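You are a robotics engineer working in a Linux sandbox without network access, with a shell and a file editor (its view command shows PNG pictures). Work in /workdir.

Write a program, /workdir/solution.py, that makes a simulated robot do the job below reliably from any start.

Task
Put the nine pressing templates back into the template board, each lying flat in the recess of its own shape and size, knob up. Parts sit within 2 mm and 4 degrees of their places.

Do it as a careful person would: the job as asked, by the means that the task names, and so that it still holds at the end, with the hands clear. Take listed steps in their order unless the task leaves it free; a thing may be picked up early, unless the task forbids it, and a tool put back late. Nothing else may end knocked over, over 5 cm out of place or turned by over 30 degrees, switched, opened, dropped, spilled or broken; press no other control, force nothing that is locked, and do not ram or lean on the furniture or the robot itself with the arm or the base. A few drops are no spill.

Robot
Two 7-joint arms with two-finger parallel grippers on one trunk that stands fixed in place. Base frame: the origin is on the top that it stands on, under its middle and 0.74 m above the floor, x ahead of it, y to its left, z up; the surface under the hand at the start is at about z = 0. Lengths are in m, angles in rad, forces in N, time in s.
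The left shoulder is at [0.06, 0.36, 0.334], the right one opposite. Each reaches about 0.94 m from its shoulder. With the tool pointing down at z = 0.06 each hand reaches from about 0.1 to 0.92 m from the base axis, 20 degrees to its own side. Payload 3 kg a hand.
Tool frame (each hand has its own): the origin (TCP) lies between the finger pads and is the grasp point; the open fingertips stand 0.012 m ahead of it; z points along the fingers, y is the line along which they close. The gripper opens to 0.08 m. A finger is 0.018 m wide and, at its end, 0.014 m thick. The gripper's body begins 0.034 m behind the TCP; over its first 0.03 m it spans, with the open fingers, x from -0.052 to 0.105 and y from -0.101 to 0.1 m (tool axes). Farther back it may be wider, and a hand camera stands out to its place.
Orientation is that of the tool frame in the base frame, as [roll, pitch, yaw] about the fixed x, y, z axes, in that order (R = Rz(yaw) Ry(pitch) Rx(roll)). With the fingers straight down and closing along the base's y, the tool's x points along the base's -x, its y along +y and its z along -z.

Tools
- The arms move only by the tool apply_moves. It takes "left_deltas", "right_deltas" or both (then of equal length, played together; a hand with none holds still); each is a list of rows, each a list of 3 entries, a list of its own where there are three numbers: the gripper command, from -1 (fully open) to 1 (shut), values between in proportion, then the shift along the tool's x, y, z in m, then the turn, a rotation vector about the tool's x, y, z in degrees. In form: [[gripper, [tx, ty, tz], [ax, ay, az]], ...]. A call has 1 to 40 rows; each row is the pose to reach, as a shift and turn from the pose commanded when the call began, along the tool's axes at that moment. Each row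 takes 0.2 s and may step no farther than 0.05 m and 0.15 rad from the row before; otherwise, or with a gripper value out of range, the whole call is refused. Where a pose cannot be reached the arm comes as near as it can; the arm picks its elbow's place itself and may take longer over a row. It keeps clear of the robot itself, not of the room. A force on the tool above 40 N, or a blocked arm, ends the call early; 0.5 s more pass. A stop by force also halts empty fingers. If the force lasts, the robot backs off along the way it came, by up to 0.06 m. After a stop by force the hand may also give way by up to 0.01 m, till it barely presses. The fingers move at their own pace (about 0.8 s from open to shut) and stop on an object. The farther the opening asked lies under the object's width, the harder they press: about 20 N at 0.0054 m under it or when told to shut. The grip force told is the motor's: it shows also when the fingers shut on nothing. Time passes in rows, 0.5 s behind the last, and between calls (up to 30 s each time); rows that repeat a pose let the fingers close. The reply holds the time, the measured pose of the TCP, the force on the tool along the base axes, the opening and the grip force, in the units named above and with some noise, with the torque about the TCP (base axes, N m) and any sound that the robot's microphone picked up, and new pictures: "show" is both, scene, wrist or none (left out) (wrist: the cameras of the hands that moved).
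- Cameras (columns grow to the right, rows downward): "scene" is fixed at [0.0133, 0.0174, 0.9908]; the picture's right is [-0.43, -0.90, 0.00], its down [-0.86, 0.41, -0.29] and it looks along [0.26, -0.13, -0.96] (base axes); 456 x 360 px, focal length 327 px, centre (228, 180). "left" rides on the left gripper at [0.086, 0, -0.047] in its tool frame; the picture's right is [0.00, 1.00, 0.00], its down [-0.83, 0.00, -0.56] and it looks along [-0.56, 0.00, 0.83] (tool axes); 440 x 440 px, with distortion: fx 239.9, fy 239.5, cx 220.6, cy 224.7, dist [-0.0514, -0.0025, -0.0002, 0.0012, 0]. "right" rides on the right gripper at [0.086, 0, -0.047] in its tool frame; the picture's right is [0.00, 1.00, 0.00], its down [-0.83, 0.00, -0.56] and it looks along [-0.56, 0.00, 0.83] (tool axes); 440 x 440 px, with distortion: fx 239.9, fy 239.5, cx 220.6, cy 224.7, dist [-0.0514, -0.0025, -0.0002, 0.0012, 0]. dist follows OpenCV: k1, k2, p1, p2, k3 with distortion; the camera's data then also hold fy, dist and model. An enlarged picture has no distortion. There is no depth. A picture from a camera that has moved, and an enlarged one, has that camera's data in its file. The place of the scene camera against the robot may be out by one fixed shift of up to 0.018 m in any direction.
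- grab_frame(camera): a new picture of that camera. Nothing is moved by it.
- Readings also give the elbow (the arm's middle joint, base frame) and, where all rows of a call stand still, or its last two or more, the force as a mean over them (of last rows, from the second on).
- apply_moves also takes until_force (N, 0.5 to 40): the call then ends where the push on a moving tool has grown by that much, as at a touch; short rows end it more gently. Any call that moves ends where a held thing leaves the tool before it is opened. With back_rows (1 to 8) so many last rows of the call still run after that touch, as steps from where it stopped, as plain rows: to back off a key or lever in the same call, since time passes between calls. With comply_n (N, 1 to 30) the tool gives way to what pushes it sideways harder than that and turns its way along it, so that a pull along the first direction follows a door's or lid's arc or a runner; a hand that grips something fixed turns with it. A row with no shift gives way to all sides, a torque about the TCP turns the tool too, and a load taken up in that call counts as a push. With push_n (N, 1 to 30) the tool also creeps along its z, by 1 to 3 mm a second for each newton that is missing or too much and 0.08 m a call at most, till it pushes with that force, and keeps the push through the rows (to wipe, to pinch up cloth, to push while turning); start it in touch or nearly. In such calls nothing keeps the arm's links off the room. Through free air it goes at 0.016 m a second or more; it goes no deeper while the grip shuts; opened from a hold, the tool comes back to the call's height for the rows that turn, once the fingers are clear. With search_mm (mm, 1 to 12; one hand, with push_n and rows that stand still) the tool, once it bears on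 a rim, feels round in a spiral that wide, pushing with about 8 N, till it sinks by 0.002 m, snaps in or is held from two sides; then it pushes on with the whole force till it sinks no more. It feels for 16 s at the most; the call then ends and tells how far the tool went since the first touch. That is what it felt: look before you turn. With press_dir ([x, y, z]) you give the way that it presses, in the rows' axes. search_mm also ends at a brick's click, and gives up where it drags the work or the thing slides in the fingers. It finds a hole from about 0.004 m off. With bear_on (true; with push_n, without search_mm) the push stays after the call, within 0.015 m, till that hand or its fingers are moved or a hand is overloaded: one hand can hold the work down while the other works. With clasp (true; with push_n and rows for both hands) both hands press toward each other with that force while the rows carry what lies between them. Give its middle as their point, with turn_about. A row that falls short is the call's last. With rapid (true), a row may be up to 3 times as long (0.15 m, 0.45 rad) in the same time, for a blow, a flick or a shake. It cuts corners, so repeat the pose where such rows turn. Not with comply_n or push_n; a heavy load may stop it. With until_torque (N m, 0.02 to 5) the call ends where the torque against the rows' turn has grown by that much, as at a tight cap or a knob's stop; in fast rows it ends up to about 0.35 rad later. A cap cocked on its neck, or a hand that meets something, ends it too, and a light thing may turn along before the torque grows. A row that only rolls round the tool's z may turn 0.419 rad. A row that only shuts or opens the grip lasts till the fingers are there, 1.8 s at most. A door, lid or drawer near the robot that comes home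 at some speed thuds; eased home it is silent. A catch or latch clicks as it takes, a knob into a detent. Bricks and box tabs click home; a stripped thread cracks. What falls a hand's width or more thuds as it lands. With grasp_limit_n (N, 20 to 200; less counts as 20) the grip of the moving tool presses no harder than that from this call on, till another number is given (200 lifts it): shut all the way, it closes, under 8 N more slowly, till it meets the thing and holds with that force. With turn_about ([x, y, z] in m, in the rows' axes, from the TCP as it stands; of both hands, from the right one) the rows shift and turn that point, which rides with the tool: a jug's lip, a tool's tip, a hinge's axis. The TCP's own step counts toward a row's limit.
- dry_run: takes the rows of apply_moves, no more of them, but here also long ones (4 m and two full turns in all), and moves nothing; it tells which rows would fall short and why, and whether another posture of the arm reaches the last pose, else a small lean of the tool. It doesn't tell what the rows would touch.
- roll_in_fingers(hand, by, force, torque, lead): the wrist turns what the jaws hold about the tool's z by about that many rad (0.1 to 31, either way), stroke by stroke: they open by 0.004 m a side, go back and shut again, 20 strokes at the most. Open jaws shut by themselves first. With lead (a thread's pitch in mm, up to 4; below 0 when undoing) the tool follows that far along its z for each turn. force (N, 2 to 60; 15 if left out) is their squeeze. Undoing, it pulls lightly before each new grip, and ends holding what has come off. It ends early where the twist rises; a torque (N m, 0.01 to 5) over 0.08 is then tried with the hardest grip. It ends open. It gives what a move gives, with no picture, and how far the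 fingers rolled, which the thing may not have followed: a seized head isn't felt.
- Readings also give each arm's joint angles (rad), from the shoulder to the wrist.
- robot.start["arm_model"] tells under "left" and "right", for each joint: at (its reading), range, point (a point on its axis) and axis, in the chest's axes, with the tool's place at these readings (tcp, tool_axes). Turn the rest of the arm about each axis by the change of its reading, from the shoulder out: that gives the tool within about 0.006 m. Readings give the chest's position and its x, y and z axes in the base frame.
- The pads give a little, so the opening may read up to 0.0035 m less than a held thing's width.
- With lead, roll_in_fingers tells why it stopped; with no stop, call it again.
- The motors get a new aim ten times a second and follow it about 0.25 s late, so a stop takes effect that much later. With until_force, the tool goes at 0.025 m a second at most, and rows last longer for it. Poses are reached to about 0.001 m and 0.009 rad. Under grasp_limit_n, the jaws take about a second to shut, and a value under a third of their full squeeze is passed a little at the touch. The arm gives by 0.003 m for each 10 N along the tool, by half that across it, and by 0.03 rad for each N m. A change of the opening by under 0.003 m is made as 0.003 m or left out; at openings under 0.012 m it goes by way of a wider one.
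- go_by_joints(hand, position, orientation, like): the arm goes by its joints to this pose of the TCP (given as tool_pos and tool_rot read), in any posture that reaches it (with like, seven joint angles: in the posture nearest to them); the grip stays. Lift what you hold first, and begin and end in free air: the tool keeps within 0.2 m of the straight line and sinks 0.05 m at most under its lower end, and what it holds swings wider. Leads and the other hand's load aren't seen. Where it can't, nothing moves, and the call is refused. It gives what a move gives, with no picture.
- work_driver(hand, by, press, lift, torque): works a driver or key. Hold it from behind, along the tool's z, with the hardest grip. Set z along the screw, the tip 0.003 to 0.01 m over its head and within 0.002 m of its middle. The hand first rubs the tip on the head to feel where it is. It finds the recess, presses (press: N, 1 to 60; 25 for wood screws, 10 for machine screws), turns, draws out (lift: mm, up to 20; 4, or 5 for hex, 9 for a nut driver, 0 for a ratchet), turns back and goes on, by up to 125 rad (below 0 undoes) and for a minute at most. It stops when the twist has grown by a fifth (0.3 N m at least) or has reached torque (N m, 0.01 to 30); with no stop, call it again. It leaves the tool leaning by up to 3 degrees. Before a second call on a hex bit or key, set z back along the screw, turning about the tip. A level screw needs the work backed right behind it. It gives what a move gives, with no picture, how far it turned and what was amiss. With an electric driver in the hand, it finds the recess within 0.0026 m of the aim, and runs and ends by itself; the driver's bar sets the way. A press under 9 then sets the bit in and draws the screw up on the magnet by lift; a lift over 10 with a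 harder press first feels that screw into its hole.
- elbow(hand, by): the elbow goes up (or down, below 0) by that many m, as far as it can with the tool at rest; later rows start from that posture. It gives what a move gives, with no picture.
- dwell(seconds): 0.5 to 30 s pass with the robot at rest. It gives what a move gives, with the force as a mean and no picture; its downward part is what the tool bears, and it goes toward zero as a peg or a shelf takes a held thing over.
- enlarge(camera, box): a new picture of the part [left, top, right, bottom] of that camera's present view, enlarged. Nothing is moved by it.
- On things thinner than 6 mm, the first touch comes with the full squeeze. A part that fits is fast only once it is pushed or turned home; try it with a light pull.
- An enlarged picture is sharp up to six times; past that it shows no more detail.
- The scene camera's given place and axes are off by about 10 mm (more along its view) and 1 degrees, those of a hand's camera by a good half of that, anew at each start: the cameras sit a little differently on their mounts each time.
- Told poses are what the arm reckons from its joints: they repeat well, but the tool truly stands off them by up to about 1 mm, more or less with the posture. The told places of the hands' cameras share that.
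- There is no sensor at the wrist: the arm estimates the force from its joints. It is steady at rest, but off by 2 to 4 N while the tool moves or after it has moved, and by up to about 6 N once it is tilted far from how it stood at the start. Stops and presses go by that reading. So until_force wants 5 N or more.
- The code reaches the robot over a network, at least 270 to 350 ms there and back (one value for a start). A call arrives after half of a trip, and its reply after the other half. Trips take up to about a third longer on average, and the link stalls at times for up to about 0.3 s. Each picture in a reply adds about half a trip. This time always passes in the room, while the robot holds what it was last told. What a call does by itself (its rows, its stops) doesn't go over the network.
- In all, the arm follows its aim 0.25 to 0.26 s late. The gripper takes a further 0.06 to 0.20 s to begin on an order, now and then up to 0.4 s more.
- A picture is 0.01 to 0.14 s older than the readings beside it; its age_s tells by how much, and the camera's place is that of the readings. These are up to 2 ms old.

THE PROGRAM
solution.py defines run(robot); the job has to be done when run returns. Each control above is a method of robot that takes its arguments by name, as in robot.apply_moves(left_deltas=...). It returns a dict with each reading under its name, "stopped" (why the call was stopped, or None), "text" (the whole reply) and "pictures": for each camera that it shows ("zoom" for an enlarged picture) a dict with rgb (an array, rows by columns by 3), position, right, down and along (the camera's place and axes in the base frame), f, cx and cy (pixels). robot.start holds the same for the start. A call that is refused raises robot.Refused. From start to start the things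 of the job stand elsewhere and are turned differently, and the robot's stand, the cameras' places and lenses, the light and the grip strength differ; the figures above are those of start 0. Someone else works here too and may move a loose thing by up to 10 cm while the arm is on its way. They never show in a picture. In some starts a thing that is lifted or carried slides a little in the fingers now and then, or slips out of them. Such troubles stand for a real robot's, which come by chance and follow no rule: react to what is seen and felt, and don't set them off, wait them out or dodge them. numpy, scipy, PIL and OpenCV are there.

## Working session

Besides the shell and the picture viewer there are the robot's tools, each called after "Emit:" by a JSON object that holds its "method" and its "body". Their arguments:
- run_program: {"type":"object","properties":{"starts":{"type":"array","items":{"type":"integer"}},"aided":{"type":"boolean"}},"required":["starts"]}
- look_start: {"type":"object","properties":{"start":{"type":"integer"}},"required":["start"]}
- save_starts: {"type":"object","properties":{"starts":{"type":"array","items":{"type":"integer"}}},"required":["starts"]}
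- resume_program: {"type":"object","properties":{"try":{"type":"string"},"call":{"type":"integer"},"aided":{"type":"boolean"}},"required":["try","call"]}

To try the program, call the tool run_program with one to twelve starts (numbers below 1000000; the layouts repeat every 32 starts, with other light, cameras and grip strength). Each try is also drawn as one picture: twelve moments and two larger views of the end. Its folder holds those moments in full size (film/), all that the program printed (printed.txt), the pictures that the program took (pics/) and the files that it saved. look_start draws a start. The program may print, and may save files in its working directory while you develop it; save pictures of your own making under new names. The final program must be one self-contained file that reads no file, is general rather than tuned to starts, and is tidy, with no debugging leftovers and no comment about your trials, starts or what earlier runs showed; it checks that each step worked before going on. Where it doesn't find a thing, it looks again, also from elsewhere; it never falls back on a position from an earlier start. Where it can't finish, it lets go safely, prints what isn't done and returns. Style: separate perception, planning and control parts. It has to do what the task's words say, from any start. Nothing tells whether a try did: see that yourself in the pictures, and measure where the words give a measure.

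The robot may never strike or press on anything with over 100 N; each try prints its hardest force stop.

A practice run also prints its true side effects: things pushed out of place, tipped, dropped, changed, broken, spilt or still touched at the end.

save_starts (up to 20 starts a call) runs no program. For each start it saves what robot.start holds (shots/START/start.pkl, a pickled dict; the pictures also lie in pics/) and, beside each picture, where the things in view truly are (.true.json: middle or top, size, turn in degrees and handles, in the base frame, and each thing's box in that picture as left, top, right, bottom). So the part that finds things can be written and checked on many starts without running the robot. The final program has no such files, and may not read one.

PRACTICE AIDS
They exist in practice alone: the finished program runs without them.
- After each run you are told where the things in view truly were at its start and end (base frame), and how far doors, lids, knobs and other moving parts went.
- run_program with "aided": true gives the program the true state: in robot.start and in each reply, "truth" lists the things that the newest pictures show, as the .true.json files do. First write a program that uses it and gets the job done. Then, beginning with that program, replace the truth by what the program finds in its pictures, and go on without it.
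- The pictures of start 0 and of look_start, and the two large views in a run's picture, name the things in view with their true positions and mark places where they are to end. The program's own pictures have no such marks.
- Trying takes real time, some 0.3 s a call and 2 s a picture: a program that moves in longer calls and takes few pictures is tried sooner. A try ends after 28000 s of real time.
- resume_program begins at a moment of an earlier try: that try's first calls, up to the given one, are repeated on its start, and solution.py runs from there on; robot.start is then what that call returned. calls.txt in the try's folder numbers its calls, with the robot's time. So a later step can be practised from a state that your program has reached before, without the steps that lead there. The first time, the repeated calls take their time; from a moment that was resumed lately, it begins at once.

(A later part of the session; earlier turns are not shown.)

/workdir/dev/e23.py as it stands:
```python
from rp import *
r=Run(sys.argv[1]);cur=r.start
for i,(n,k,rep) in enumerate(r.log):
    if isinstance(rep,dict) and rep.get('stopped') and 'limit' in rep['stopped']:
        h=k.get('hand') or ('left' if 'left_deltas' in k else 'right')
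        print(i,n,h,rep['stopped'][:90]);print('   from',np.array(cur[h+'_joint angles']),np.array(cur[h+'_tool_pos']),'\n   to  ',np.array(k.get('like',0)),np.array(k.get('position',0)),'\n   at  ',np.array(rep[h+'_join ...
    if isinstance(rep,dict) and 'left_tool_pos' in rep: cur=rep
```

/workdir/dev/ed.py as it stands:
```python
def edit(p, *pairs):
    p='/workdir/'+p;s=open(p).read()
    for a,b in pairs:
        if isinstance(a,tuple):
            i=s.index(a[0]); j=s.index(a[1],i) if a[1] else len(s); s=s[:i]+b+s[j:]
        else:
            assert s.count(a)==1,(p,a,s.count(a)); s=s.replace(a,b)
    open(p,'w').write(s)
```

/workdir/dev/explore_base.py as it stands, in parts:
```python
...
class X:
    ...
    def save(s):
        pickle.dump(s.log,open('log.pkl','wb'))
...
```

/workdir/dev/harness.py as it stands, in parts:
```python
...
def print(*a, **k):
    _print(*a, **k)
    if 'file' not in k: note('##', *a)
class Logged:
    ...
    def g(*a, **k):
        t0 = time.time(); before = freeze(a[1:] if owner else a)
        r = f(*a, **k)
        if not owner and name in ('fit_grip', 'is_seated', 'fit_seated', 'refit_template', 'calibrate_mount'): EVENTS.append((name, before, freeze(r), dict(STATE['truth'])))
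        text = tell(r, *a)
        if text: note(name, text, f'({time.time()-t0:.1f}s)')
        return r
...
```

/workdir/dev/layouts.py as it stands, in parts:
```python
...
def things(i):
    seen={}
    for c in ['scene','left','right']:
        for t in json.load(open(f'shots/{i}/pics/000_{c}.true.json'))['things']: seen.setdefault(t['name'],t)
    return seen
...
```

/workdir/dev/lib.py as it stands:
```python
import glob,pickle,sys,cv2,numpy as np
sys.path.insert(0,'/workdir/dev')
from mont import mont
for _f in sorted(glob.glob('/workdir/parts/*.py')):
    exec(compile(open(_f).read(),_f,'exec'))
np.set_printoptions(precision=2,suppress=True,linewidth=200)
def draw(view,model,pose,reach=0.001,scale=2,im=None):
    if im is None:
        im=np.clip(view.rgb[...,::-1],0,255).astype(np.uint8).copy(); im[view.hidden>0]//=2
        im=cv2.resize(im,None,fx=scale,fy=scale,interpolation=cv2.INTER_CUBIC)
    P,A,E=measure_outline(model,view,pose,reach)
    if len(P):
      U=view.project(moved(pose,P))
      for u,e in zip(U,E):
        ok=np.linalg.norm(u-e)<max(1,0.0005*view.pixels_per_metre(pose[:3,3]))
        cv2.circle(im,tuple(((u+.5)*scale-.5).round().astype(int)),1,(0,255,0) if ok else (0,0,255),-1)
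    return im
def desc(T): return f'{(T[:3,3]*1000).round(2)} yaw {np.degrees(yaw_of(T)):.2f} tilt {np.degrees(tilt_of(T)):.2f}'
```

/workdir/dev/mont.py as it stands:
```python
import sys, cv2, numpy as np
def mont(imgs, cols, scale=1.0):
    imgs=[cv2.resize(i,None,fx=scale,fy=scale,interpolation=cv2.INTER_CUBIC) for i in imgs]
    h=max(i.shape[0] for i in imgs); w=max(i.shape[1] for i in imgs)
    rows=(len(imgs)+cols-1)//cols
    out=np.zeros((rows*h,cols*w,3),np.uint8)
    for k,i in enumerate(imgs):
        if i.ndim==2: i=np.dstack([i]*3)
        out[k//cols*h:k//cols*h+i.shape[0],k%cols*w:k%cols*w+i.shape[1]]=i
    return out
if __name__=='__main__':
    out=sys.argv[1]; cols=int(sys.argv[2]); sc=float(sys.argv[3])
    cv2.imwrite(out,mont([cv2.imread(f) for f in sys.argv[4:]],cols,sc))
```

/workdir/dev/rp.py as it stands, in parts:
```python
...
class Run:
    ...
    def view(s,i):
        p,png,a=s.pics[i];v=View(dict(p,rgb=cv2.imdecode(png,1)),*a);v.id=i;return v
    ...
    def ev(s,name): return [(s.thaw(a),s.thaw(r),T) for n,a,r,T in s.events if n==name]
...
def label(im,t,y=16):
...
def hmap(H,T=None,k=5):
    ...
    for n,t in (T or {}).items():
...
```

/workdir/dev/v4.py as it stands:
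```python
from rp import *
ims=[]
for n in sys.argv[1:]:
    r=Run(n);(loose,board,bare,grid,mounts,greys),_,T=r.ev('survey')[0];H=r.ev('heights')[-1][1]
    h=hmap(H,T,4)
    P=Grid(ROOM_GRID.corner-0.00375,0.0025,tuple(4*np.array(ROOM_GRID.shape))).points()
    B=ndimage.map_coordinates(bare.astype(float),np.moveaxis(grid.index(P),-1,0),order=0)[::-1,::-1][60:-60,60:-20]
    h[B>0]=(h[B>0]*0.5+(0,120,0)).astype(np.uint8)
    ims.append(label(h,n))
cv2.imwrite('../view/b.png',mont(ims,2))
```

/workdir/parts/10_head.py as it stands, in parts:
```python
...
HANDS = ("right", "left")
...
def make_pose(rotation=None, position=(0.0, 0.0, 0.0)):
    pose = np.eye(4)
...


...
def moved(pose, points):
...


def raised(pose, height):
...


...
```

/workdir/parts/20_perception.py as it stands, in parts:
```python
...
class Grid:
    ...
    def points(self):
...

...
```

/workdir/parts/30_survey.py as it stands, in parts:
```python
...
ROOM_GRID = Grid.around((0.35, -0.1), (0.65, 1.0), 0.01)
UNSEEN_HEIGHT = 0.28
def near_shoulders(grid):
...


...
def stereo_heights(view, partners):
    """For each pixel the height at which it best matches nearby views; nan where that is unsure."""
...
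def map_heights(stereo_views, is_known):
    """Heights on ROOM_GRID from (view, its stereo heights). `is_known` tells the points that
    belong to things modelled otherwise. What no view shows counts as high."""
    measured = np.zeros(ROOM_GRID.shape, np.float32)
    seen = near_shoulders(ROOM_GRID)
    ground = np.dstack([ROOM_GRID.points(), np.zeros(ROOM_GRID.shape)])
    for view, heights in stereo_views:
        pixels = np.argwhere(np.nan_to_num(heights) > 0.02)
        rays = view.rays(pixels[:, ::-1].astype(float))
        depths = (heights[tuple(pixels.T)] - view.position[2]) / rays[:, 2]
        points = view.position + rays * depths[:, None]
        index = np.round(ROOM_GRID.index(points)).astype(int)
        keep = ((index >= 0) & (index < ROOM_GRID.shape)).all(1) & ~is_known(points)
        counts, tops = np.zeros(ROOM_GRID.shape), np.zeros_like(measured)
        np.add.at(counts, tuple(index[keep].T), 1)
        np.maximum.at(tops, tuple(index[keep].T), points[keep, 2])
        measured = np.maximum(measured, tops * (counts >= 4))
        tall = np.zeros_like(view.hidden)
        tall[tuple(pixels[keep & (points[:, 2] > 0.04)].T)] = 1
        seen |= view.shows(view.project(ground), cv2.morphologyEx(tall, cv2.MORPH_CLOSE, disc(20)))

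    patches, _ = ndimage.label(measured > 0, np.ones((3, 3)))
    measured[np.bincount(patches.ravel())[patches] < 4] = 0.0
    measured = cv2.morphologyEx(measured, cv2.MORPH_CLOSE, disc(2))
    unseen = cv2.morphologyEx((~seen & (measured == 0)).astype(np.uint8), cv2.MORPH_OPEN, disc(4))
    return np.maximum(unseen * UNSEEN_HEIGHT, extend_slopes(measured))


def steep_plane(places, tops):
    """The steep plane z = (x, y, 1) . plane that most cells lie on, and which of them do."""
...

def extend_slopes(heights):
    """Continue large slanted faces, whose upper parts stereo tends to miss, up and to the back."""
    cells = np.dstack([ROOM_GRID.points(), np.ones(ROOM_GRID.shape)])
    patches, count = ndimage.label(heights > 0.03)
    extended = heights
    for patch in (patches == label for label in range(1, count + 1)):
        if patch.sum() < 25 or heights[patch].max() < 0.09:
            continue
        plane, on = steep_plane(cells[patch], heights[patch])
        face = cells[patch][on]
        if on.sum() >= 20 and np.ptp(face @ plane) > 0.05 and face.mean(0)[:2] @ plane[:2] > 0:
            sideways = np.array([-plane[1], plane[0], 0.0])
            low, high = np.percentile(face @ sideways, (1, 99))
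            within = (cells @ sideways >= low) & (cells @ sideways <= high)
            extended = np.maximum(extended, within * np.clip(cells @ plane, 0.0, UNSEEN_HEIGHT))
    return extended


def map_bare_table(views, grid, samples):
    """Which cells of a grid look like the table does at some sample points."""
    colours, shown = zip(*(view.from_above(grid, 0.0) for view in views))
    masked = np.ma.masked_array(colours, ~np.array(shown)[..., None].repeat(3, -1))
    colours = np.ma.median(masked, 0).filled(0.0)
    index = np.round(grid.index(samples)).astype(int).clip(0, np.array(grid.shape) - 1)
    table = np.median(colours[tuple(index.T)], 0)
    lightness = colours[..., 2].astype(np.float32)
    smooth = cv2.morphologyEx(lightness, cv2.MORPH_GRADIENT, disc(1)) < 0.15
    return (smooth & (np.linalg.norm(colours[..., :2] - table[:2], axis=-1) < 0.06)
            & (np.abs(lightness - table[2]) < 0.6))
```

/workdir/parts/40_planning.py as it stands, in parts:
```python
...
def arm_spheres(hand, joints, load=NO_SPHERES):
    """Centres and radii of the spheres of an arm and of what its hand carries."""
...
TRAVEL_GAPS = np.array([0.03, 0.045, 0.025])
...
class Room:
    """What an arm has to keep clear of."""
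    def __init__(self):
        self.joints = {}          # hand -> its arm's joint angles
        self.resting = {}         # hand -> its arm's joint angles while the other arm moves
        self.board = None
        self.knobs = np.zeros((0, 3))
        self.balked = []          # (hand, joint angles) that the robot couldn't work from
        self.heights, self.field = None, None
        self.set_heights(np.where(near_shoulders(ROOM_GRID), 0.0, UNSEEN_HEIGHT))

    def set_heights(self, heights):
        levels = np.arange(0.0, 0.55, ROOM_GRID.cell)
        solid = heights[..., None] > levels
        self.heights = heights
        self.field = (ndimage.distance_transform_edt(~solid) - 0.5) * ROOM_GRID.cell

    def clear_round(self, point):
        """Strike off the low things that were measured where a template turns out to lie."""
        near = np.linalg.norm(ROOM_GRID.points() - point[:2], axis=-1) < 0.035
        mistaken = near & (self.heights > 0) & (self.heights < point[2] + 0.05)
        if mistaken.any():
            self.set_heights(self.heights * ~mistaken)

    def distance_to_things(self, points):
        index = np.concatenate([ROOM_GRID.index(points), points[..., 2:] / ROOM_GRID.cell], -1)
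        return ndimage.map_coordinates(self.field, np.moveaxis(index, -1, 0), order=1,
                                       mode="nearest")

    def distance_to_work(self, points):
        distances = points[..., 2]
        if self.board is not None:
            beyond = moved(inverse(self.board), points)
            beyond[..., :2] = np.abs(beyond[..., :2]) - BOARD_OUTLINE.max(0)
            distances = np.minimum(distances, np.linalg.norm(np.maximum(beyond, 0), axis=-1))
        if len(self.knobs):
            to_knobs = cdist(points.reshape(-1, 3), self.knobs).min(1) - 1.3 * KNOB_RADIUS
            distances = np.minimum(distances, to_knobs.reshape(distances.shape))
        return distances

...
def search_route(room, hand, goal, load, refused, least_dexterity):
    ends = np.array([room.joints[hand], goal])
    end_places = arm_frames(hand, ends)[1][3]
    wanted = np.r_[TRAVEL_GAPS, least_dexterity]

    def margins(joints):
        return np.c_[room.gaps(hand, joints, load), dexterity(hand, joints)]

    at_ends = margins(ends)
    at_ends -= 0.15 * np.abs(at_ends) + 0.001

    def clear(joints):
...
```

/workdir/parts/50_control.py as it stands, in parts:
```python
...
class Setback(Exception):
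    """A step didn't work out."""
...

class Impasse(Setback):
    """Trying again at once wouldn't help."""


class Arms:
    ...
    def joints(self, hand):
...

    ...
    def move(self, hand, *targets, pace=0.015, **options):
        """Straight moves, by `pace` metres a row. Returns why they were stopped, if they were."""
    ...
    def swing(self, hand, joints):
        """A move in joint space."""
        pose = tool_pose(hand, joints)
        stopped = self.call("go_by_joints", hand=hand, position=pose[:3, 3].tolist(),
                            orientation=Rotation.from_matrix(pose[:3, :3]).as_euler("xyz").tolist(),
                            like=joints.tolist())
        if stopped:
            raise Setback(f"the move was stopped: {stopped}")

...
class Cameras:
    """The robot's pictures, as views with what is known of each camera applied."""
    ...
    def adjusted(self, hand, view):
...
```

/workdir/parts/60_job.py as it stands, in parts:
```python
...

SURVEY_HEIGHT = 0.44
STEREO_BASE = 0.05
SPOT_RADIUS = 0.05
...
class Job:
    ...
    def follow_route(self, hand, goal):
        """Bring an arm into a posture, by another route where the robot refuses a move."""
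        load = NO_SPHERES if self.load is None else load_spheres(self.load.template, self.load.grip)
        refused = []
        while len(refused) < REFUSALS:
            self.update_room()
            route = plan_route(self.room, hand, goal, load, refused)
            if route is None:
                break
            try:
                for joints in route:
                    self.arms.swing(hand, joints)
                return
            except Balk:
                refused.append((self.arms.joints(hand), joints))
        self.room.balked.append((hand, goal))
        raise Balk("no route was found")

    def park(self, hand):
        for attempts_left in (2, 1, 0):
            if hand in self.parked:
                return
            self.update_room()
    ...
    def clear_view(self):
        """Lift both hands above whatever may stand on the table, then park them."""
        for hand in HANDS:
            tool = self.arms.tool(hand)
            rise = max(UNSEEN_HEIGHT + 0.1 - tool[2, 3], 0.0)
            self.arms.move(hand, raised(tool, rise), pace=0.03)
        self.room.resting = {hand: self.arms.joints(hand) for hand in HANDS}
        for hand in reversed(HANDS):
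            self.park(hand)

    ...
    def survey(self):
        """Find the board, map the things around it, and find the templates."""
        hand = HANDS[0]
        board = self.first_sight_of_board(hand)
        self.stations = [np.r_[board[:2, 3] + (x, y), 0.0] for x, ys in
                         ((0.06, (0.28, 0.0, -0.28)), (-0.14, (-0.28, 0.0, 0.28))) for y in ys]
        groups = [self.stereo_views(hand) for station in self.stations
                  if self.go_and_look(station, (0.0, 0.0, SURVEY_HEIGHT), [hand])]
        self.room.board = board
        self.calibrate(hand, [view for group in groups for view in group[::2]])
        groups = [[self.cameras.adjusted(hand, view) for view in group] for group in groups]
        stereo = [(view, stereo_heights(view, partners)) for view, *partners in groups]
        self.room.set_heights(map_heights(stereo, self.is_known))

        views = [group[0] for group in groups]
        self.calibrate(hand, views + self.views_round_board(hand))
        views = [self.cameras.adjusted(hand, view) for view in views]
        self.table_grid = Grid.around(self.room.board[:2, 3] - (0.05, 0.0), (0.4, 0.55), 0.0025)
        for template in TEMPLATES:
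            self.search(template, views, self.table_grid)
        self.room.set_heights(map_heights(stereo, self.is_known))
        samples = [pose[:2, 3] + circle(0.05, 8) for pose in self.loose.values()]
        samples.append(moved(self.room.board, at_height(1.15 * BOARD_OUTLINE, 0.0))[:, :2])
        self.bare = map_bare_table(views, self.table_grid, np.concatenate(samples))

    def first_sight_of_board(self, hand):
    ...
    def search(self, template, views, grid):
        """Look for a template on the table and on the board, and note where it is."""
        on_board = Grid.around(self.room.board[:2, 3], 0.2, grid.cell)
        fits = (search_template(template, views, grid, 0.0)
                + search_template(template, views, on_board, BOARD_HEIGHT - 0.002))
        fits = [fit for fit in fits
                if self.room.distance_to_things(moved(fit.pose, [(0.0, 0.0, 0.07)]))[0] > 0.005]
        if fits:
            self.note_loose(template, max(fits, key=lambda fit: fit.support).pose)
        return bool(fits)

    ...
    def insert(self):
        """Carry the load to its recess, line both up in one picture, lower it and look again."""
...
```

View /workdir/runs/017_start12/film.png

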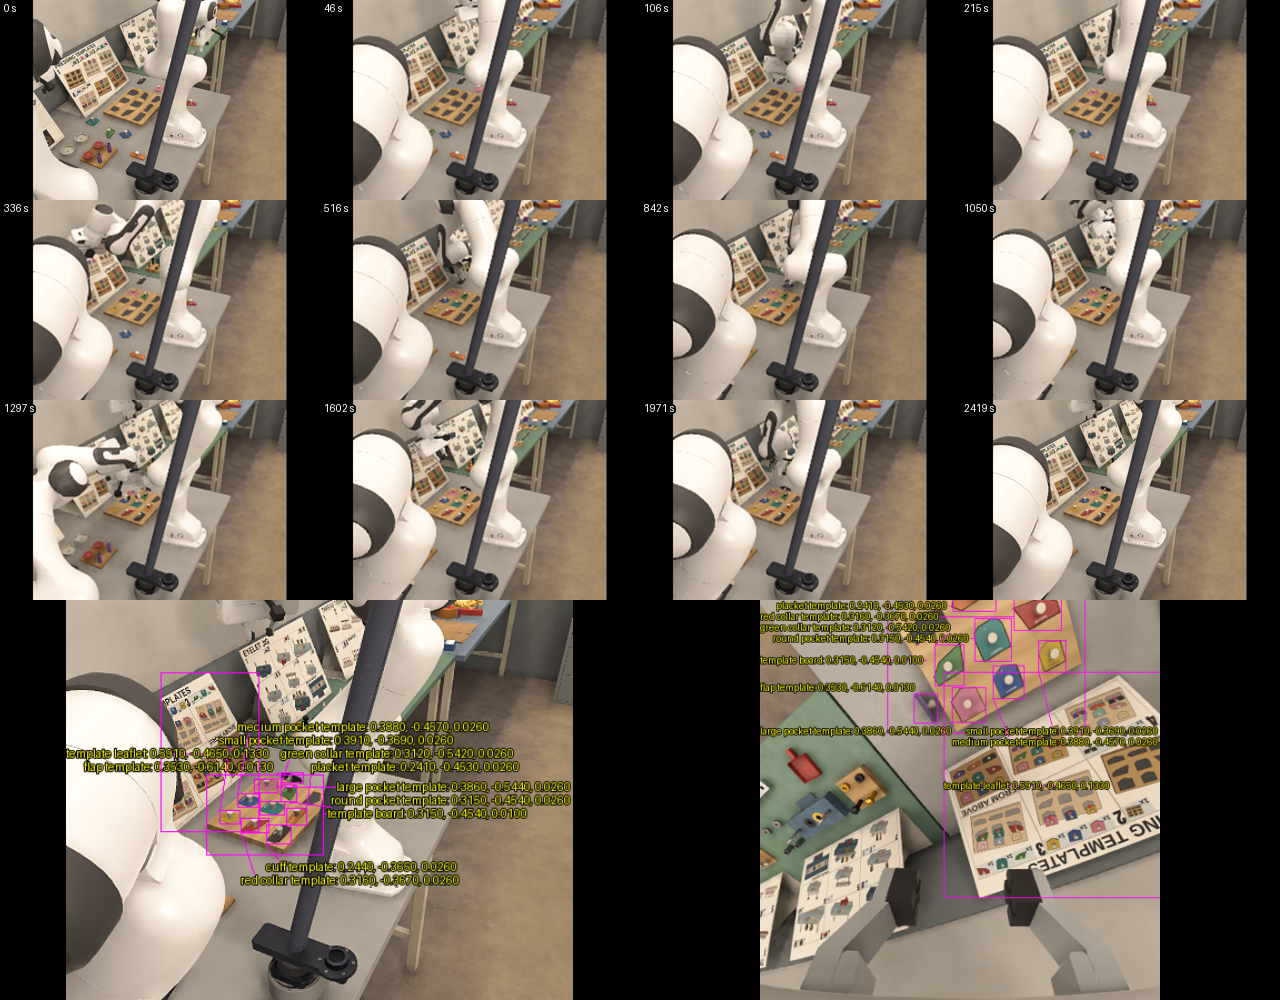

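```bash
cd /workdir && cat dev/layouts.py | head -30; cat > dev/e26.py <<'E'
from lib import *
from layouts import things
for i in range(32):
    T=things(i);b=T['template board']['centre']
    L=[(n[:8],t['centre'][0]+t['size'][1]/2) for n,t in T.items() if 'leaflet' in n]
    tx=max(t['centre'][0] for n,t in T.items() if n.endswith(' template'))
    s=pickle.load(open(f'shots/{i}/start.pkl','rb'))
    fr=[]
    for h in HANDS:
        c,r=arm_spheres(h,np.array(s[h+'_joint angles']));fr.append((c[:,0]+r).max())
    print(i,f'b {b[0]:.3f} {b[1]:.2f} wall-b {max(l[1] for l in L)-b[0]:.3f} tmax-b {tx-b[0]:.3f} wall {max(l[1] for l in L):.3f} arms',np.round(fr,3),np.round([s[h+'_tool_pos'][2] for h in HANDS],2))
E
python3 dev/e26.py
```

```text
import json,numpy as np,cv2,sys
sys.path.insert(0,'dev')
from mont import mont
COL={'cuff':(40,40,40),'placket':(30,120,240),'flap':(170,60,120),'red':(40,40,210),'round':(150,150,20),'green':(50,160,50),'small':(30,200,220),'medium':(200,90,30),'large':(180,130,240)}
def things(i):
    seen={}
    for c in ['scene','left','right']:
        for t in json.load(open(f'shots/{i}/pics/000_{c}.true.json'))['things']: seen.setdefault(t['name'],t)
    return seen
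if __name__=='__main__':
  ims=[]
  S=330
  for i in range(32):
    im=np.full((300,440,3),255,np.uint8)
    P=lambda x,y:(int((0.48-y)*S),int((0.78-x)*S))
    for y in(0.36,-0.36): cv2.circle(im,P(0.06,y),int(0.08*S),(150,150,150),-1)
    cv2.circle(im,P(0,0),4,(0,0,0),-1)
    for n,t in things(i).items():
        a=np.radians(t['yaw']);R=np.array([[np.cos(a),-np.sin(a)],[np.sin(a),np.cos(a)]])
        c=np.array([[1,1],[1,-1],[-1,-1],[-1,1]])*np.array(t['size'][:2])/2@R.T+t['centre'][:2]
        pts=np.array([P(*q) for q in c])
        if n.endswith('template'): cv2.fillPoly(im,[pts],COL[n.split()[0]])
        else: cv2.polylines(im,[pts],True,(0,0,255) if t['foot_top_z'][1]>0.04 else (0,0,0))
    cv2.putText(im,str(i),(5,25),0,0.8,(0,0,0),2); cv2.rectangle(im,(0,0),(439,299),(0,0,0))
    ims.append(im)
  cv2.imwrite('view/a.png',mont(ims[:16],4));cv2.imwrite('view/b.png',mont(ims[16:],4))
0 b 0.400 -0.12 wall-b 0.337 tmax-b 0.156 wall 0.737 arms [0.58 0.67] [0.25 0.35]
1 b 0.408 -0.11 wall-b 0.330 tmax-b 0.061 wall 0.738 arms [0.46 0.64] [0.31 0.31]
2 b 0.396 -0.10 wall-b 0.342 tmax-b 0.106 wall 0.738 arms [0.48 0.7 ] [0.35 0.24]
3 b 0.406 -0.20 wall-b 0.332 tmax-b 0.162 wall 0.738 arms [0.44 0.56] [0.34 0.35]Traceback (most recent call last):
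  File "/workdir/dev/e26.py", line 11, in <module>
    print(i,f'b {b[0]:.3f} {b[1]:.2f} wall-b {max(l[1] for l in L)-b[0]:.3f} tmax-b {tx-b[0]:.3f} wall {max(l[1] for l in L):.3f} arms',np.round(fr,3),np.round([s[h+'_tool_pos'][2] for h in HANDS],2))
                                              ~~~^^^^^^^^^^^^^^^^^
ValueError: max() iterable argument is empty
```

```bash
cd /workdir && sed -i "s/for n,t in T.items() if 'leaflet' in n\]/for n,t in T.items() if 'leaflet' in n] or [('',np.nan)]/" dev/e26.py && python3 dev/e26.py; cat dev/lib.py
```

```text
0 b 0.400 -0.12 wall-b 0.337 tmax-b 0.156 wall 0.737 arms [0.58 0.67] [0.25 0.35]
1 b 0.408 -0.11 wall-b 0.330 tmax-b 0.061 wall 0.738 arms [0.46 0.64] [0.31 0.31]
2 b 0.396 -0.10 wall-b 0.342 tmax-b 0.106 wall 0.738 arms [0.48 0.7 ] [0.35 0.24]
3 b 0.406 -0.20 wall-b 0.332 tmax-b 0.162 wall 0.738 arms [0.44 0.56] [0.34 0.35]
4 b 0.364 -0.13 wall-b nan tmax-b 0.113 wall nan arms [0.48 0.63] [0.3  0.29]
5 b 0.350 -0.10 wall-b 0.341 tmax-b 0.164 wall 0.691 arms [0.54 0.66] [0.28 0.28]
6 b 0.402 -0.42 wall-b 0.336 tmax-b 0.153 wall 0.738 arms [0.17 0.6 ] [0.35 0.24]
7 b 0.407 -0.08 wall-b 0.333 tmax-b 0.069 wall 0.740 arms [0.55 0.68] [0.29 0.24]
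8 b 0.400 -0.32 wall-b 0.339 tmax-b 0.072 wall 0.739 arms [0.43 0.61] [0.24 0.27]
9 b 0.408 -0.07 wall-b 0.330 tmax-b 0.146 wall 0.738 arms [0.5  0.67] [0.31 0.28]
10 b 0.401 -0.10 wall-b 0.334 tmax-b 0.082 wall 0.735 arms [0.49 0.61] [0.24 0.29]
11 b 0.396 -0.12 wall-b 0.339 tmax-b 0.167 wall 0.735 arms [0.56 0.54] [0.28 0.27]
12 b 0.315 -0.45 wall-b 0.367 tmax-b 0.131 wall 0.682 arms [0.17 0.54] [0.27 0.28]
13 b 0.378 -0.10 wall-b 0.360 tmax-b 0.035 wall 0.738 arms [0.57 0.61] [0.32 0.32]
14 b 0.400 -0.17 wall-b 0.338 tmax-b 0.092 wall 0.738 arms [0.46 0.6 ] [0.34 0.25]
15 b 0.410 -0.14 wall-b 0.329 tmax-b 0.066 wall 0.739 arms [0.53 0.69] [0.33 0.3 ]
16 b 0.384 -0.10 wall-b 0.347 tmax-b 0.101 wall 0.731 arms [0.63 0.72] [0.28 0.27]
17 b 0.393 -0.14 wall-b 0.345 tmax-b 0.097 wall 0.738 arms [0.53 0.67] [0.3  0.33]
18 b 0.400 -0.16 wall-b 0.338 tmax-b 0.039 wall 0.738 arms [0.52 0.58] [0.29 0.28]
19 b 0.393 -0.13 wall-b 0.336 tmax-b 0.109 wall 0.729 arms [0.64 0.61] [0.29 0.25]
20 b 0.399 -0.12 wall-b 0.338 tmax-b 0.144 wall 0.737 arms [0.59 0.7 ] [0.34 0.34]
21 b 0.409 -0.11 wall-b 0.329 tmax-b 0.090 wall 0.738 arms [0.49 0.71] [0.24 0.29]
22 b 0.404 -0.13 wall-b 0.334 tmax-b 0.169 wall 0.738 arms [0.56 0.58] [0.32 0.3 ]
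23 b 0.391 -0.24 wall-b 0.344 tmax-b 0.107 wall 0.735 arms [0.39 0.66] [0.29 0.28]
24 b 0.398 -0.14 wall-b 0.340 tmax-b 0.093 wall 0.738 arms [0.47 0.61] [0.34 0.28]
25 b 0.396 -0.09 wall-b 0.342 tmax-b 0.152 wall 0.738 arms [0.46 0.68] [0.29 0.26]
26 b 0.402 -0.23 wall-b nan tmax-b 0.171 wall nan arms [0.5  0.64] [0.27 0.29]
27 b 0.360 -0.14 wall-b 0.334 tmax-b 0.097 wall 0.694 arms [0.45 0.54] [0.3  0.33]
28 b 0.407 -0.13 wall-b 0.331 tmax-b 0.020 wall 0.738 arms [0.64 0.57] [0.34 0.27]
29 b 0.391 -0.28 wall-b 0.333 tmax-b 0.127 wall 0.724 arms [0.17 0.61] [0.26 0.31]
30 b 0.400 -0.17 wall-b 0.338 tmax-b 0.041 wall 0.738 arms [0.46 0.61] [0.32 0.34]
31 b 0.400 -0.12 wall-b 0.338 tmax-b 0.091 wall 0.738 arms [0.51 0.54] [0.35 0.24]
import glob,pickle,sys,cv2,numpy as np
sys.path.insert(0,'/workdir/dev')
from mont import mont
for _f in sorted(glob.glob('/workdir/parts/*.py')):
    exec(compile(open(_f).read(),_f,'exec'))
np.set_printoptions(precision=2,suppress=True,linewidth=200)
def draw(view,model,pose,reach=0.001,scale=2,im=None):
    if im is None:
        im=np.clip(view.rgb[...,::-1],0,255).astype(np.uint8).copy(); im[view.hidden>0]//=2
        im=cv2.resize(im,None,fx=scale,fy=scale,interpolation=cv2.INTER_CUBIC)
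    P,A,E=measure_outline(model,view,pose,reach)
    if len(P):
      U=view.project(moved(pose,P))
      for u,e in zip(U,E):
        ok=np.linalg.norm(u-e)<max(1,0.0005*view.pixels_per_metre(pose[:3,3]))
        cv2.circle(im,tuple(((u+.5)*scale-.5).round().astype(int)),1,(0,255,0) if ok else (0,0,255),-1)
    return im
def desc(T): return f'{(T[:3,3]*1000).round(2)} yaw {np.degrees(yaw_of(T)):.2f} tilt {np.degrees(tilt_of(T)):.2f}'
```

```bash
cd /workdir/dev && python3 v4.py 17_12 17_13 17_20 17_6 15_0 15_24 && python3 e23.py 17_12 | cut -c1-220
```

```text
388 go_by_joints left stopped (left hand): the force on the tool passed its limit at 45 N (the readings are from
   from [ 0.53  0.88  0.92  1.37 -0.74  1.03 -1.02] [ 0.36 -0.34  0.24] 
   to   [ 0.08  0.16  0.39  1.85 -0.42  1.21 -0.47] [0.62 0.15 0.35] 
   at   [ 0.09  0.14  0.41  1.88 -0.45  1.18 -0.45] [0.61 0.14 0.35] [ 2.86 -0.21  2.04] [2.2, 0.1, 0.1] other [-0.48 -0.57 -0.05  2.33 -0.03  1.38  0.03]
687 go_by_joints left stopped (left hand): the force on the tool passed its limit at 67 N (the readings are from
   from [ 1.2   0.91 -0.16  0.97  0.73  1.02  1.86] [ 0.37 -0.42  0.27] 
   to   [ 0.5   0.16 -0.22  1.65  0.29  1.21  1.01] [0.66 0.13 0.44] 
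   at   [ 0.74  0.32 -0.18  1.55  0.38  1.08  1.2 ] [ 0.62 -0.06  0.4 ] [-2.86 -0.22 -2.4 ] [-0.4, 1.1, -0.2] other [-0.35 -0.57 -0.16  2.33 -0.09  1.38  0.08]
688 go_by_joints left stopped (left hand): the force on the tool passed its limit at 40 N (the readings are from
   from [ 0.74  0.32 -0.18  1.55  0.38  1.08  1.2 ] [ 0.62 -0.06  0.4 ] 
   to   [ 0.27 -0.14 -0.23  1.94  0.11  1.23  0.68] [0.6  0.32 0.45] 
   at   [ 0.72  0.3  -0.19  1.56  0.37  1.1   1.18] [ 0.62 -0.04  0.4 ] [-2.88 -0.21 -2.4 ] [-0.6, 0.7, -0.6] other [-0.35 -0.57 -0.16  2.33 -0.08  1.38  0.08]
1027 go_by_joints left stopped (left hand): the force on the tool passed its limit at 88 N (the readings are from
   from [ 0.01 -0.03  0.19  1.96 -0.27  1.32 -0.38] [0.59 0.3  0.39] 
   to   [ 0.33  0.52  0.57  1.57 -0.45  1.26 -0.85] [ 0.55 -0.09  0.27] 
   at   [ 0.14  0.15  0.31  1.84 -0.32  1.28 -0.56] [0.6  0.16 0.35] [ 3.   -0.24  2.04] [-1.9, -1.9, -0.3] other [-0.36 -0.58 -0.15  2.34 -0.08  1.38  0.09]
1028 go_by_joints left stopped (left hand): the force on the tool passed its limit at 40 N (the readings are from
   from [ 0.14  0.15  0.31  1.84 -0.32  1.28 -0.56] [0.6  0.16 0.35] 
   to   [ 0.42  0.59  0.6   1.51 -0.45  1.25 -0.95] [ 0.5  -0.15  0.26] 
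   at   [ 0.16  0.18  0.33  1.82 -0.32  1.27 -0.59] [0.6  0.13 0.34] [ 3.01 -0.24  1.96] [1.4, -0.3, 0.0] other [-0.36 -0.58 -0.15  2.34 -0.08  1.38  0.08]
1080 go_by_joints left stopped (left hand): the force on the tool passed its limit at 60 N (the readings are from
   from [ 1.2   0.91 -0.16  0.97  0.72  1.02  1.86] [ 0.37 -0.42  0.27] 
   to   [ 0.5   0.15 -0.22  1.65  0.28  1.21  1.01] [0.66 0.13 0.44] 
   at   [ 0.73  0.36 -0.17  1.5   0.4   1.11  1.21] [ 0.62 -0.07  0.4 ] [-2.88 -0.24 -2.4 ] [1.4, -0.2, 0.0] other [-0.36 -0.58 -0.15  2.34 -0.08  1.38  0.08]
1081 go_by_joints left stopped (left hand): the force on the tool passed its limit at 40 N (the readings are from
   from [ 0.73  0.36 -0.17  1.5   0.4   1.11  1.21] [ 0.62 -0.07  0.4 ] 
   to   [ 0.27 -0.12 -0.23  1.91  0.12  1.25  0.68] [0.6  0.32 0.46] 
   at   [ 0.72  0.33 -0.18  1.53  0.38  1.12  1.18] [ 0.62 -0.06  0.4 ] [-2.88 -0.23 -2.41] [0.5, 0.2, -0.6] other [-0.36 -0.58 -0.15  2.34 -0.08  1.38  0.08]
```

View /workdir/view/b.png

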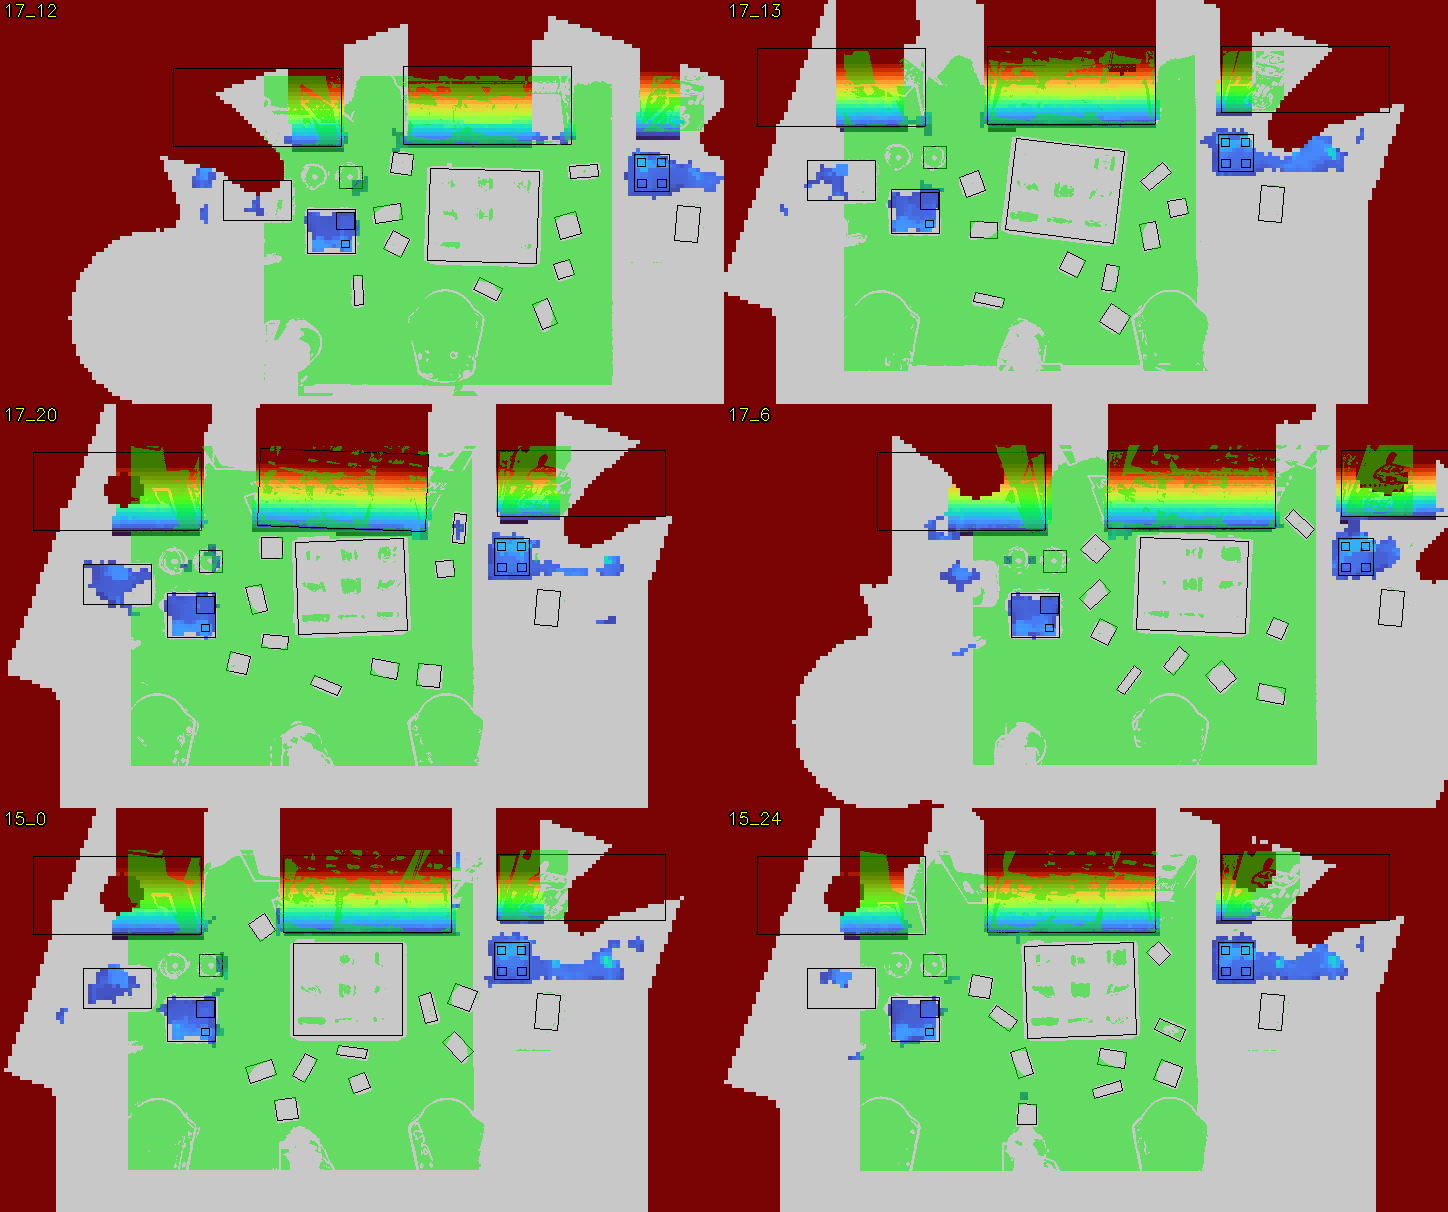

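```bash
cd /workdir && cp -r parts parts_017 && cat > /tmp/e.py <<'E'
import sys; sys.path.insert(0,'/workdir/dev')
from ed import edit
edit('parts/30_survey.py',
('''    """Heights on ROOM_GRID from (view, its stereo heights). `is_known` tells the points that
    belong to things modelled otherwise. What no view shows counts as high."""''',
'''    """Measured and suspected heights on ROOM_GRID from (view, its stereo heights). `is_known`
    tells the points that belong to things modelled otherwise. Stereo misses plain faces, so
    slanted ones are continued; what no view shows is suspected to be high."""'''),
('''    return np.maximum(unseen * UNSEEN_HEIGHT, extend_slopes(measured))
''','''    slopes = find_slopes(measured)
    widest = max(slopes, key=lambda slope: slope[1].sum())[0] if slopes else 0.0
    return (np.max([measured] + [heights * span for heights, span in slopes], 0),
            np.maximum(unseen * UNSEEN_HEIGHT, widest))
'''),
(('def extend_slopes','def map_bare_table'),'''def find_slopes(heights):
    """For each large slanted face: the heights of its plane, and the strip that it is seen in."""
    cells = np.dstack([ROOM_GRID.points(), np.ones(ROOM_GRID.shape)])
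    patches, count = ndimage.label(heights > 0.03)
    slopes = []
    for patch in (patches == label for label in range(1, count + 1)):
        if patch.sum() < 25 or heights[patch].max() < 0.09:
            continue
        plane, on = steep_plane(cells[patch], heights[patch])
        face = cells[patch][on]
        if on.sum() < 20 or np.ptp(face @ plane) < 0.05 or face[:, 0].mean() * plane[0] < 0:
            continue
        sideways = cells[..., :2] @ (-plane[1], plane[0]) / np.hypot(*plane[:2])
        strips = np.round((sideways - sideways.min()) / ROOM_GRID.cell).astype(int)
        on_plane = (heights > 0.02) & (np.abs(cells @ plane - heights) < 0.014)
        seen = np.bincount(strips[on_plane], minlength=strips.max() + 1) >= 2
        runs = ndimage.label(ndimage.binary_closing(seen, np.ones(7)))[0][strips]
        slopes.append((np.clip(cells @ plane, 0.0, UNSEEN_HEIGHT),
                       np.isin(runs, runs[patch][on]) & (runs > 0)))
    return slopes


'''))
edit('parts/40_planning.py',
(('        self.balked = []          # (hand','    def distance_to_work'),'''        self.balked = []          # (hand, joint angles) that the robot couldn't work from
        self.limit = np.inf       # the x beyond which there may be a wall
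        self.wariness = 0.0       # a further gap to things, for an arm that has met one
        self.measured, self.suspected, self.field = None, None, None
        self.set_heights(np.zeros(ROOM_GRID.shape), ~near_shoulders(ROOM_GRID) * UNSEEN_HEIGHT)

    def set_heights(self, measured, suspected):
        self.measured, self.suspected = measured, suspected
        solid = np.maximum(measured, suspected)[..., None] > np.arange(0.0, 0.55, ROOM_GRID.cell)
        self.field = (ndimage.distance_transform_edt(~solid) - 0.5) * ROOM_GRID.cell

    def clear_round(self, point):
        """Strike off what was mismeasured or only suspected where a template turns out to lie."""
        distances = np.linalg.norm(ROOM_GRID.points() - point[:2], axis=-1)
        mistaken = (distances < 0.035) & (self.measured > 0) & (self.measured < point[2] + 0.05)
        unfounded = (distances < 0.14) & self.suspected[distances < 0.05].any()
        if mistaken.any() or unfounded.any():
            self.set_heights(self.measured * ~mistaken, self.suspected * ~unfounded)

    def is_inside_thing(self, point):
        height = ndimage.map_coordinates(self.measured, ROOM_GRID.index([point]).T, order=1)
        return height[0] > point[2] + 0.06 or point[0] > self.limit

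    def distance_to_things(self, points):
        index = np.concatenate([ROOM_GRID.index(points), points[..., 2:] / ROOM_GRID.cell], -1)
        mapped = ndimage.map_coordinates(self.field, np.moveaxis(index, -1, 0), order=1,
                                         mode="nearest")
        return np.minimum(mapped, self.limit - points[..., 0])

'''),
('    wanted = np.r_[TRAVEL_GAPS, least_dexterity]','    wanted = np.r_[TRAVEL_GAPS + (room.wariness, 0.0, 0.0), least_dexterity]'))
edit('parts/50_control.py',
('''class Impasse''','''class Bump(Setback):
    """An arm has met something on its way."""


class Impasse'''),
('''                            like=joints.tolist())
        if stopped:
            raise Setback(f"the move was stopped: {stopped}")''','''                            like=joints.tolist())
        if stopped:
            raise (Bump if "force" in stopped else Setback)(f"the move was stopped: {stopped}")'''))
edit('parts/60_job.py',
('SURVEY_HEIGHT = 0.44\n','WORK_DEPTH = 0.32         # the arms go no farther than this behind the middle of the board\nSURVEY_HEIGHT = 0.44\n'),
('''                for joints in route:
                    self.arms.swing(hand, joints)
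                return
            except Balk:
                refused.append((self.arms.joints(hand), joints))
''','''                for joints in route:
                    before = self.arms.joints(hand)
                    self.arms.swing(hand, joints)
                return
            except Balk:
                refused.append((before, joints))
            except Bump:
                self.room.wariness += 0.03
                self.room.balked.append((hand, goal))
                self.arms.swing(hand, before)
                raise
'''),
('''        """Lift both hands above whatever may stand on the table, then park them."""
        for hand in HANDS:
            tool = self.arms.tool(hand)
            rise = max(UNSEEN_HEIGHT + 0.1 - tool[2, 3], 0.0)
            self.arms.move(hand, raised(tool, rise), pace=0.03)
''','''        """Draw both hands back and above whatever may stand on the table, then park them."""
        spheres = [arm_spheres(hand, self.arms.joints(hand)) for hand in HANDS]
        self.room.limit = max((centres[:, 0] + radii).max() for centres, radii in spheres)
        for hand in HANDS:
            tool = self.arms.tool(hand)
            back = np.clip(tool[0, 3] - 0.42, 0.0, 0.08)
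            rise = max(UNSEEN_HEIGHT + 0.1 - tool[2, 3], 0.0)
            self.arms.move(hand, make_pose(None, (-back, 0.0, rise)) @ tool, pace=0.03)
'''),
('''        board = self.first_sight_of_board(hand)
''','''        board = self.first_sight_of_board(hand)
        self.room.limit = board[0, 3] + WORK_DEPTH
'''),
('''        self.room.set_heights(map_heights(stereo, self.is_known))

''','''        self.room.set_heights(*map_heights(stereo, self.is_known))

'''),
('''        self.room.set_heights(map_heights(stereo, self.is_known))
        samples''','''        self.room.set_heights(*map_heights(stereo, self.is_known))
        for pose in self.loose.values():
            self.room.clear_round(pose[:3, 3])
        samples'''),
('''        fits = [fit for fit in fits
                if self.room.distance_to_things(moved(fit.pose, [(0.0, 0.0, 0.07)]))[0] > 0.005]
''','''        fits = [fit for fit in fits if not self.room.is_inside_thing(fit.pose[:3, 3])]
'''))
E
python3 /tmp/e.py; cat dev/v2.py; cat dev/e25.py
```

```text
from rp import *
r=Run(sys.argv[1])
ims=[cv2.imdecode(r.pics[i][1],1)[...,::-1].copy() for i in (7,4,1,10,13,16)[::1]]
T=r.ev('survey')[0][2]
H=r.ev('heights')[-1][1]
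h=hmap(H,T,5)
a=mont(ims,3,0.8)
h=cv2.resize(h,None,fx=a.shape[1]/h.shape[1],fy=a.shape[1]/h.shape[1],interpolation=cv2.INTER_NEAREST)
cv2.imwrite('../view/a.png',np.r_[a,h])
for n,t in T.items():
    if 'template' not in n: print(n,t['centre'],t['size'],t['yaw'],t['foot_top_z'])
from rp import *
cuff=TN['cuff'];m=TemplateModel(cuff)
def vals(view,pose):
    pl=m.colour(view,pose)
    if pl is None: return None
    return np.array([(lambda c:np.nan if c is None else c[2]-pl[2])(view.median_colour(moved(pose,at_height(circle(0.003),z)))) for z in (0.008,0.012,0.016,0.020,0.024)])
for n in ('17_12','17_13','17_20','17_6','15_0','15_24','15_6'):
    r=Run(n);seen=set()
    for (t,view,board),res,T in r.ev('is_seated'):
        if t is cuff:
            seat=board@t.seat;mm=TemplateModel(t,sunk=True);f=fit_pose(mm,[view],seat,SEAT_PLAY,CLOSE_SEARCH[1:]);g=fit_pose(mm,[view],f.pose,SEAT_LEEWAY,CLOSE_SEARCH[1:])
            print(n,view.id,res,'sup %.2f'%f.support,vals(view,f.pose),'ptp %.1f'%(1000*np.ptp(moved(inverse(board)@g.pose,at_height(t.outline,0))[:,2])))
    for (t,views,g),res,T in r.ev('refit_template'):
        if t is cuff and res is not None and n!='17_12': print(n,'   loose',views[0].id,vals(views[0],res.pose))
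    P=[]
    for (t,view,board),res,T in r.ev('is_seated'):
        if t is not cuff:
            mm=TemplateModel(t,sunk=True);f=fit_pose(mm,[view],board@t.seat,SEAT_PLAY,CLOSE_SEARCH[1:]);g=fit_pose(mm,[view],f.pose,SEAT_LEEWAY,CLOSE_SEARCH[1:])
            P.append(1000*np.ptp(moved(inverse(board)@g.pose,at_height(t.outline,0))[:,2]))
    print(n,'others ptp',np.array(P))
```

```bash
cd /workdir/dev && cat > e27.py <<'E'
from rp import *
import os
ims=[]
for n in sys.argv[1:]:
    r=Run(n);(loose,board,bare,grid,mounts,greys),_,T=r.ev('survey')[0]
    job=Job.__new__(Job);job.room=Room();job.room.board=board;job.loose={t:p for t,p in loose};cam=Cameras(None);cam.mounts=dict(mounts);cam.greys=dict(greys)
    groups=[[cam.adjusted('right',r.view(i+k)) for k in range(3)] for i in range(1,19,3)]
    f=f'/tmp/st_{n}.npy'
    if not os.path.exists(f): np.save(f,[stereo_heights(v,p) for v,*p in groups])
    stereo=list(zip([g[0] for g in groups],np.load(f)))
    job.room.set_heights(*map_heights(stereo,job.is_known))
    for p in job.loose.values(): job.room.clear_round(p[:3,3])
    h=hmap(np.maximum(job.room.measured,job.room.suspected),T,4);m=hmap(job.room.measured,T,4)
    ims.append(label((h//2+m//2),n))
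cv2.imwrite('../view/b.png',mont(ims,2))
E
python3 e27.py 17_12 17_13 17_20 17_6 15_0 15_24; python3 e25.py
```

```text
17_12 56 False sup 0.82 [1.05 1.05 1.05 1.03 1.03] ptp 3.8
17_12 60 False sup 1.00 [-0.08  0.07  0.56  1.    1.01] ptp 1.4
17_12 145 False sup 0.80 [-0.09  0.06  0.41  0.99  1.  ] ptp 1.6
17_12 153 False sup 0.69 [-0.1   0.08  0.38  0.88  0.9 ] ptp 1.4
17_12 158 False sup 0.61 [-0.11  0.03  0.26  0.97  0.99] ptp 1.2
17_12 286 False sup 0.61 [-0.12  0.03  0.25  0.97  0.99] ptp 1.5
17_12 289 False sup 0.65 [-0.12  0.05  0.32  0.96  0.99] ptp 4.9
17_12 others ptp [0.12 0.31 1.   0.07 0.44 0.56 0.4 ]
17_13 30 True sup 0.90 [0.4  0.71 0.95 0.98 1.  ] ptp 1.7
17_13 73 True sup 0.62 [1.04 1.04 1.04 1.04 1.03] ptp 0.3
17_13    loose 26 [0.15 0.46 0.98 1.02 1.02]
17_13    loose 27 [0.21 0.52 1.   1.03 1.04]
17_13 others ptp [0.23 0.2  0.42 0.52 0.11 0.63 0.41 0.06 0.32 0.01 0.27 0.57]
17_20 68 True sup 0.93 [1.   1.08 1.08 1.06 1.05] ptp 0.2
17_20    loose 64 [0.58 0.98 1.13 1.14 1.13]
17_20 others ptp [0.3  0.19 0.46 0.35 0.91 0.6  0.3  0.24]
17_6 46 True sup 0.99 [1.08 1.09 1.08 1.08 1.08] ptp 1.2
17_6    loose 42 [0.59 0.7  0.72 0.73 0.74]
17_6    loose 43 [0.66 0.7  0.7  0.71 0.71]
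17_6 others ptp [0.68 0.19 0.59 0.05 0.24 0.19 0.63 0.39 0.54]
15_0 33 True sup 0.72 [1.08 1.09 1.1  1.09 1.09] ptp 1.5
15_0    loose 30 [1.09 1.09 1.08 1.06 1.06]
15_0 others ptp [0.37 0.11 0.66 0.58 0.43 0.03 0.34 0.28]
15_24 48 True sup 0.76 [0.67 0.87 1.11 1.1  1.04] ptp 0.0
15_24 65 True sup 0.93 [0.91 0.91 0.91 0.91 0.91] ptp 2.3
15_24 75 False sup 0.62 [0.95 0.95 0.95 0.95 0.95] ptp 0.7
15_24 77 True sup 0.85 [0.84 1.08 1.12 1.09 1.07] ptp 0.2
15_24 84 True sup 0.92 [0.91 0.91 0.91 0.91 0.91] ptp 1.9
15_24    loose 45 [0.29 0.42 0.71 0.92 0.95]
15_24    loose 75 [0.95 0.95 0.95 0.95 0.95]
15_24 others ptp [0.54 0.44 0.53 0.14 0.68 0.56 0.24 0.69 1.1  0.4 ]
15_6 49 True sup 0.97 [1.1  1.1  1.1  1.09 1.09] ptp 0.7
15_6    loose 45 [0.57 0.71 0.72 0.72 0.75]
15_6    loose 46 [0.67 0.7  0.71 0.73 0.73]
15_6 others ptp [0.94 0.13 0.44 0.23 0.62 0.9  0.73 0.57 0.73]
```

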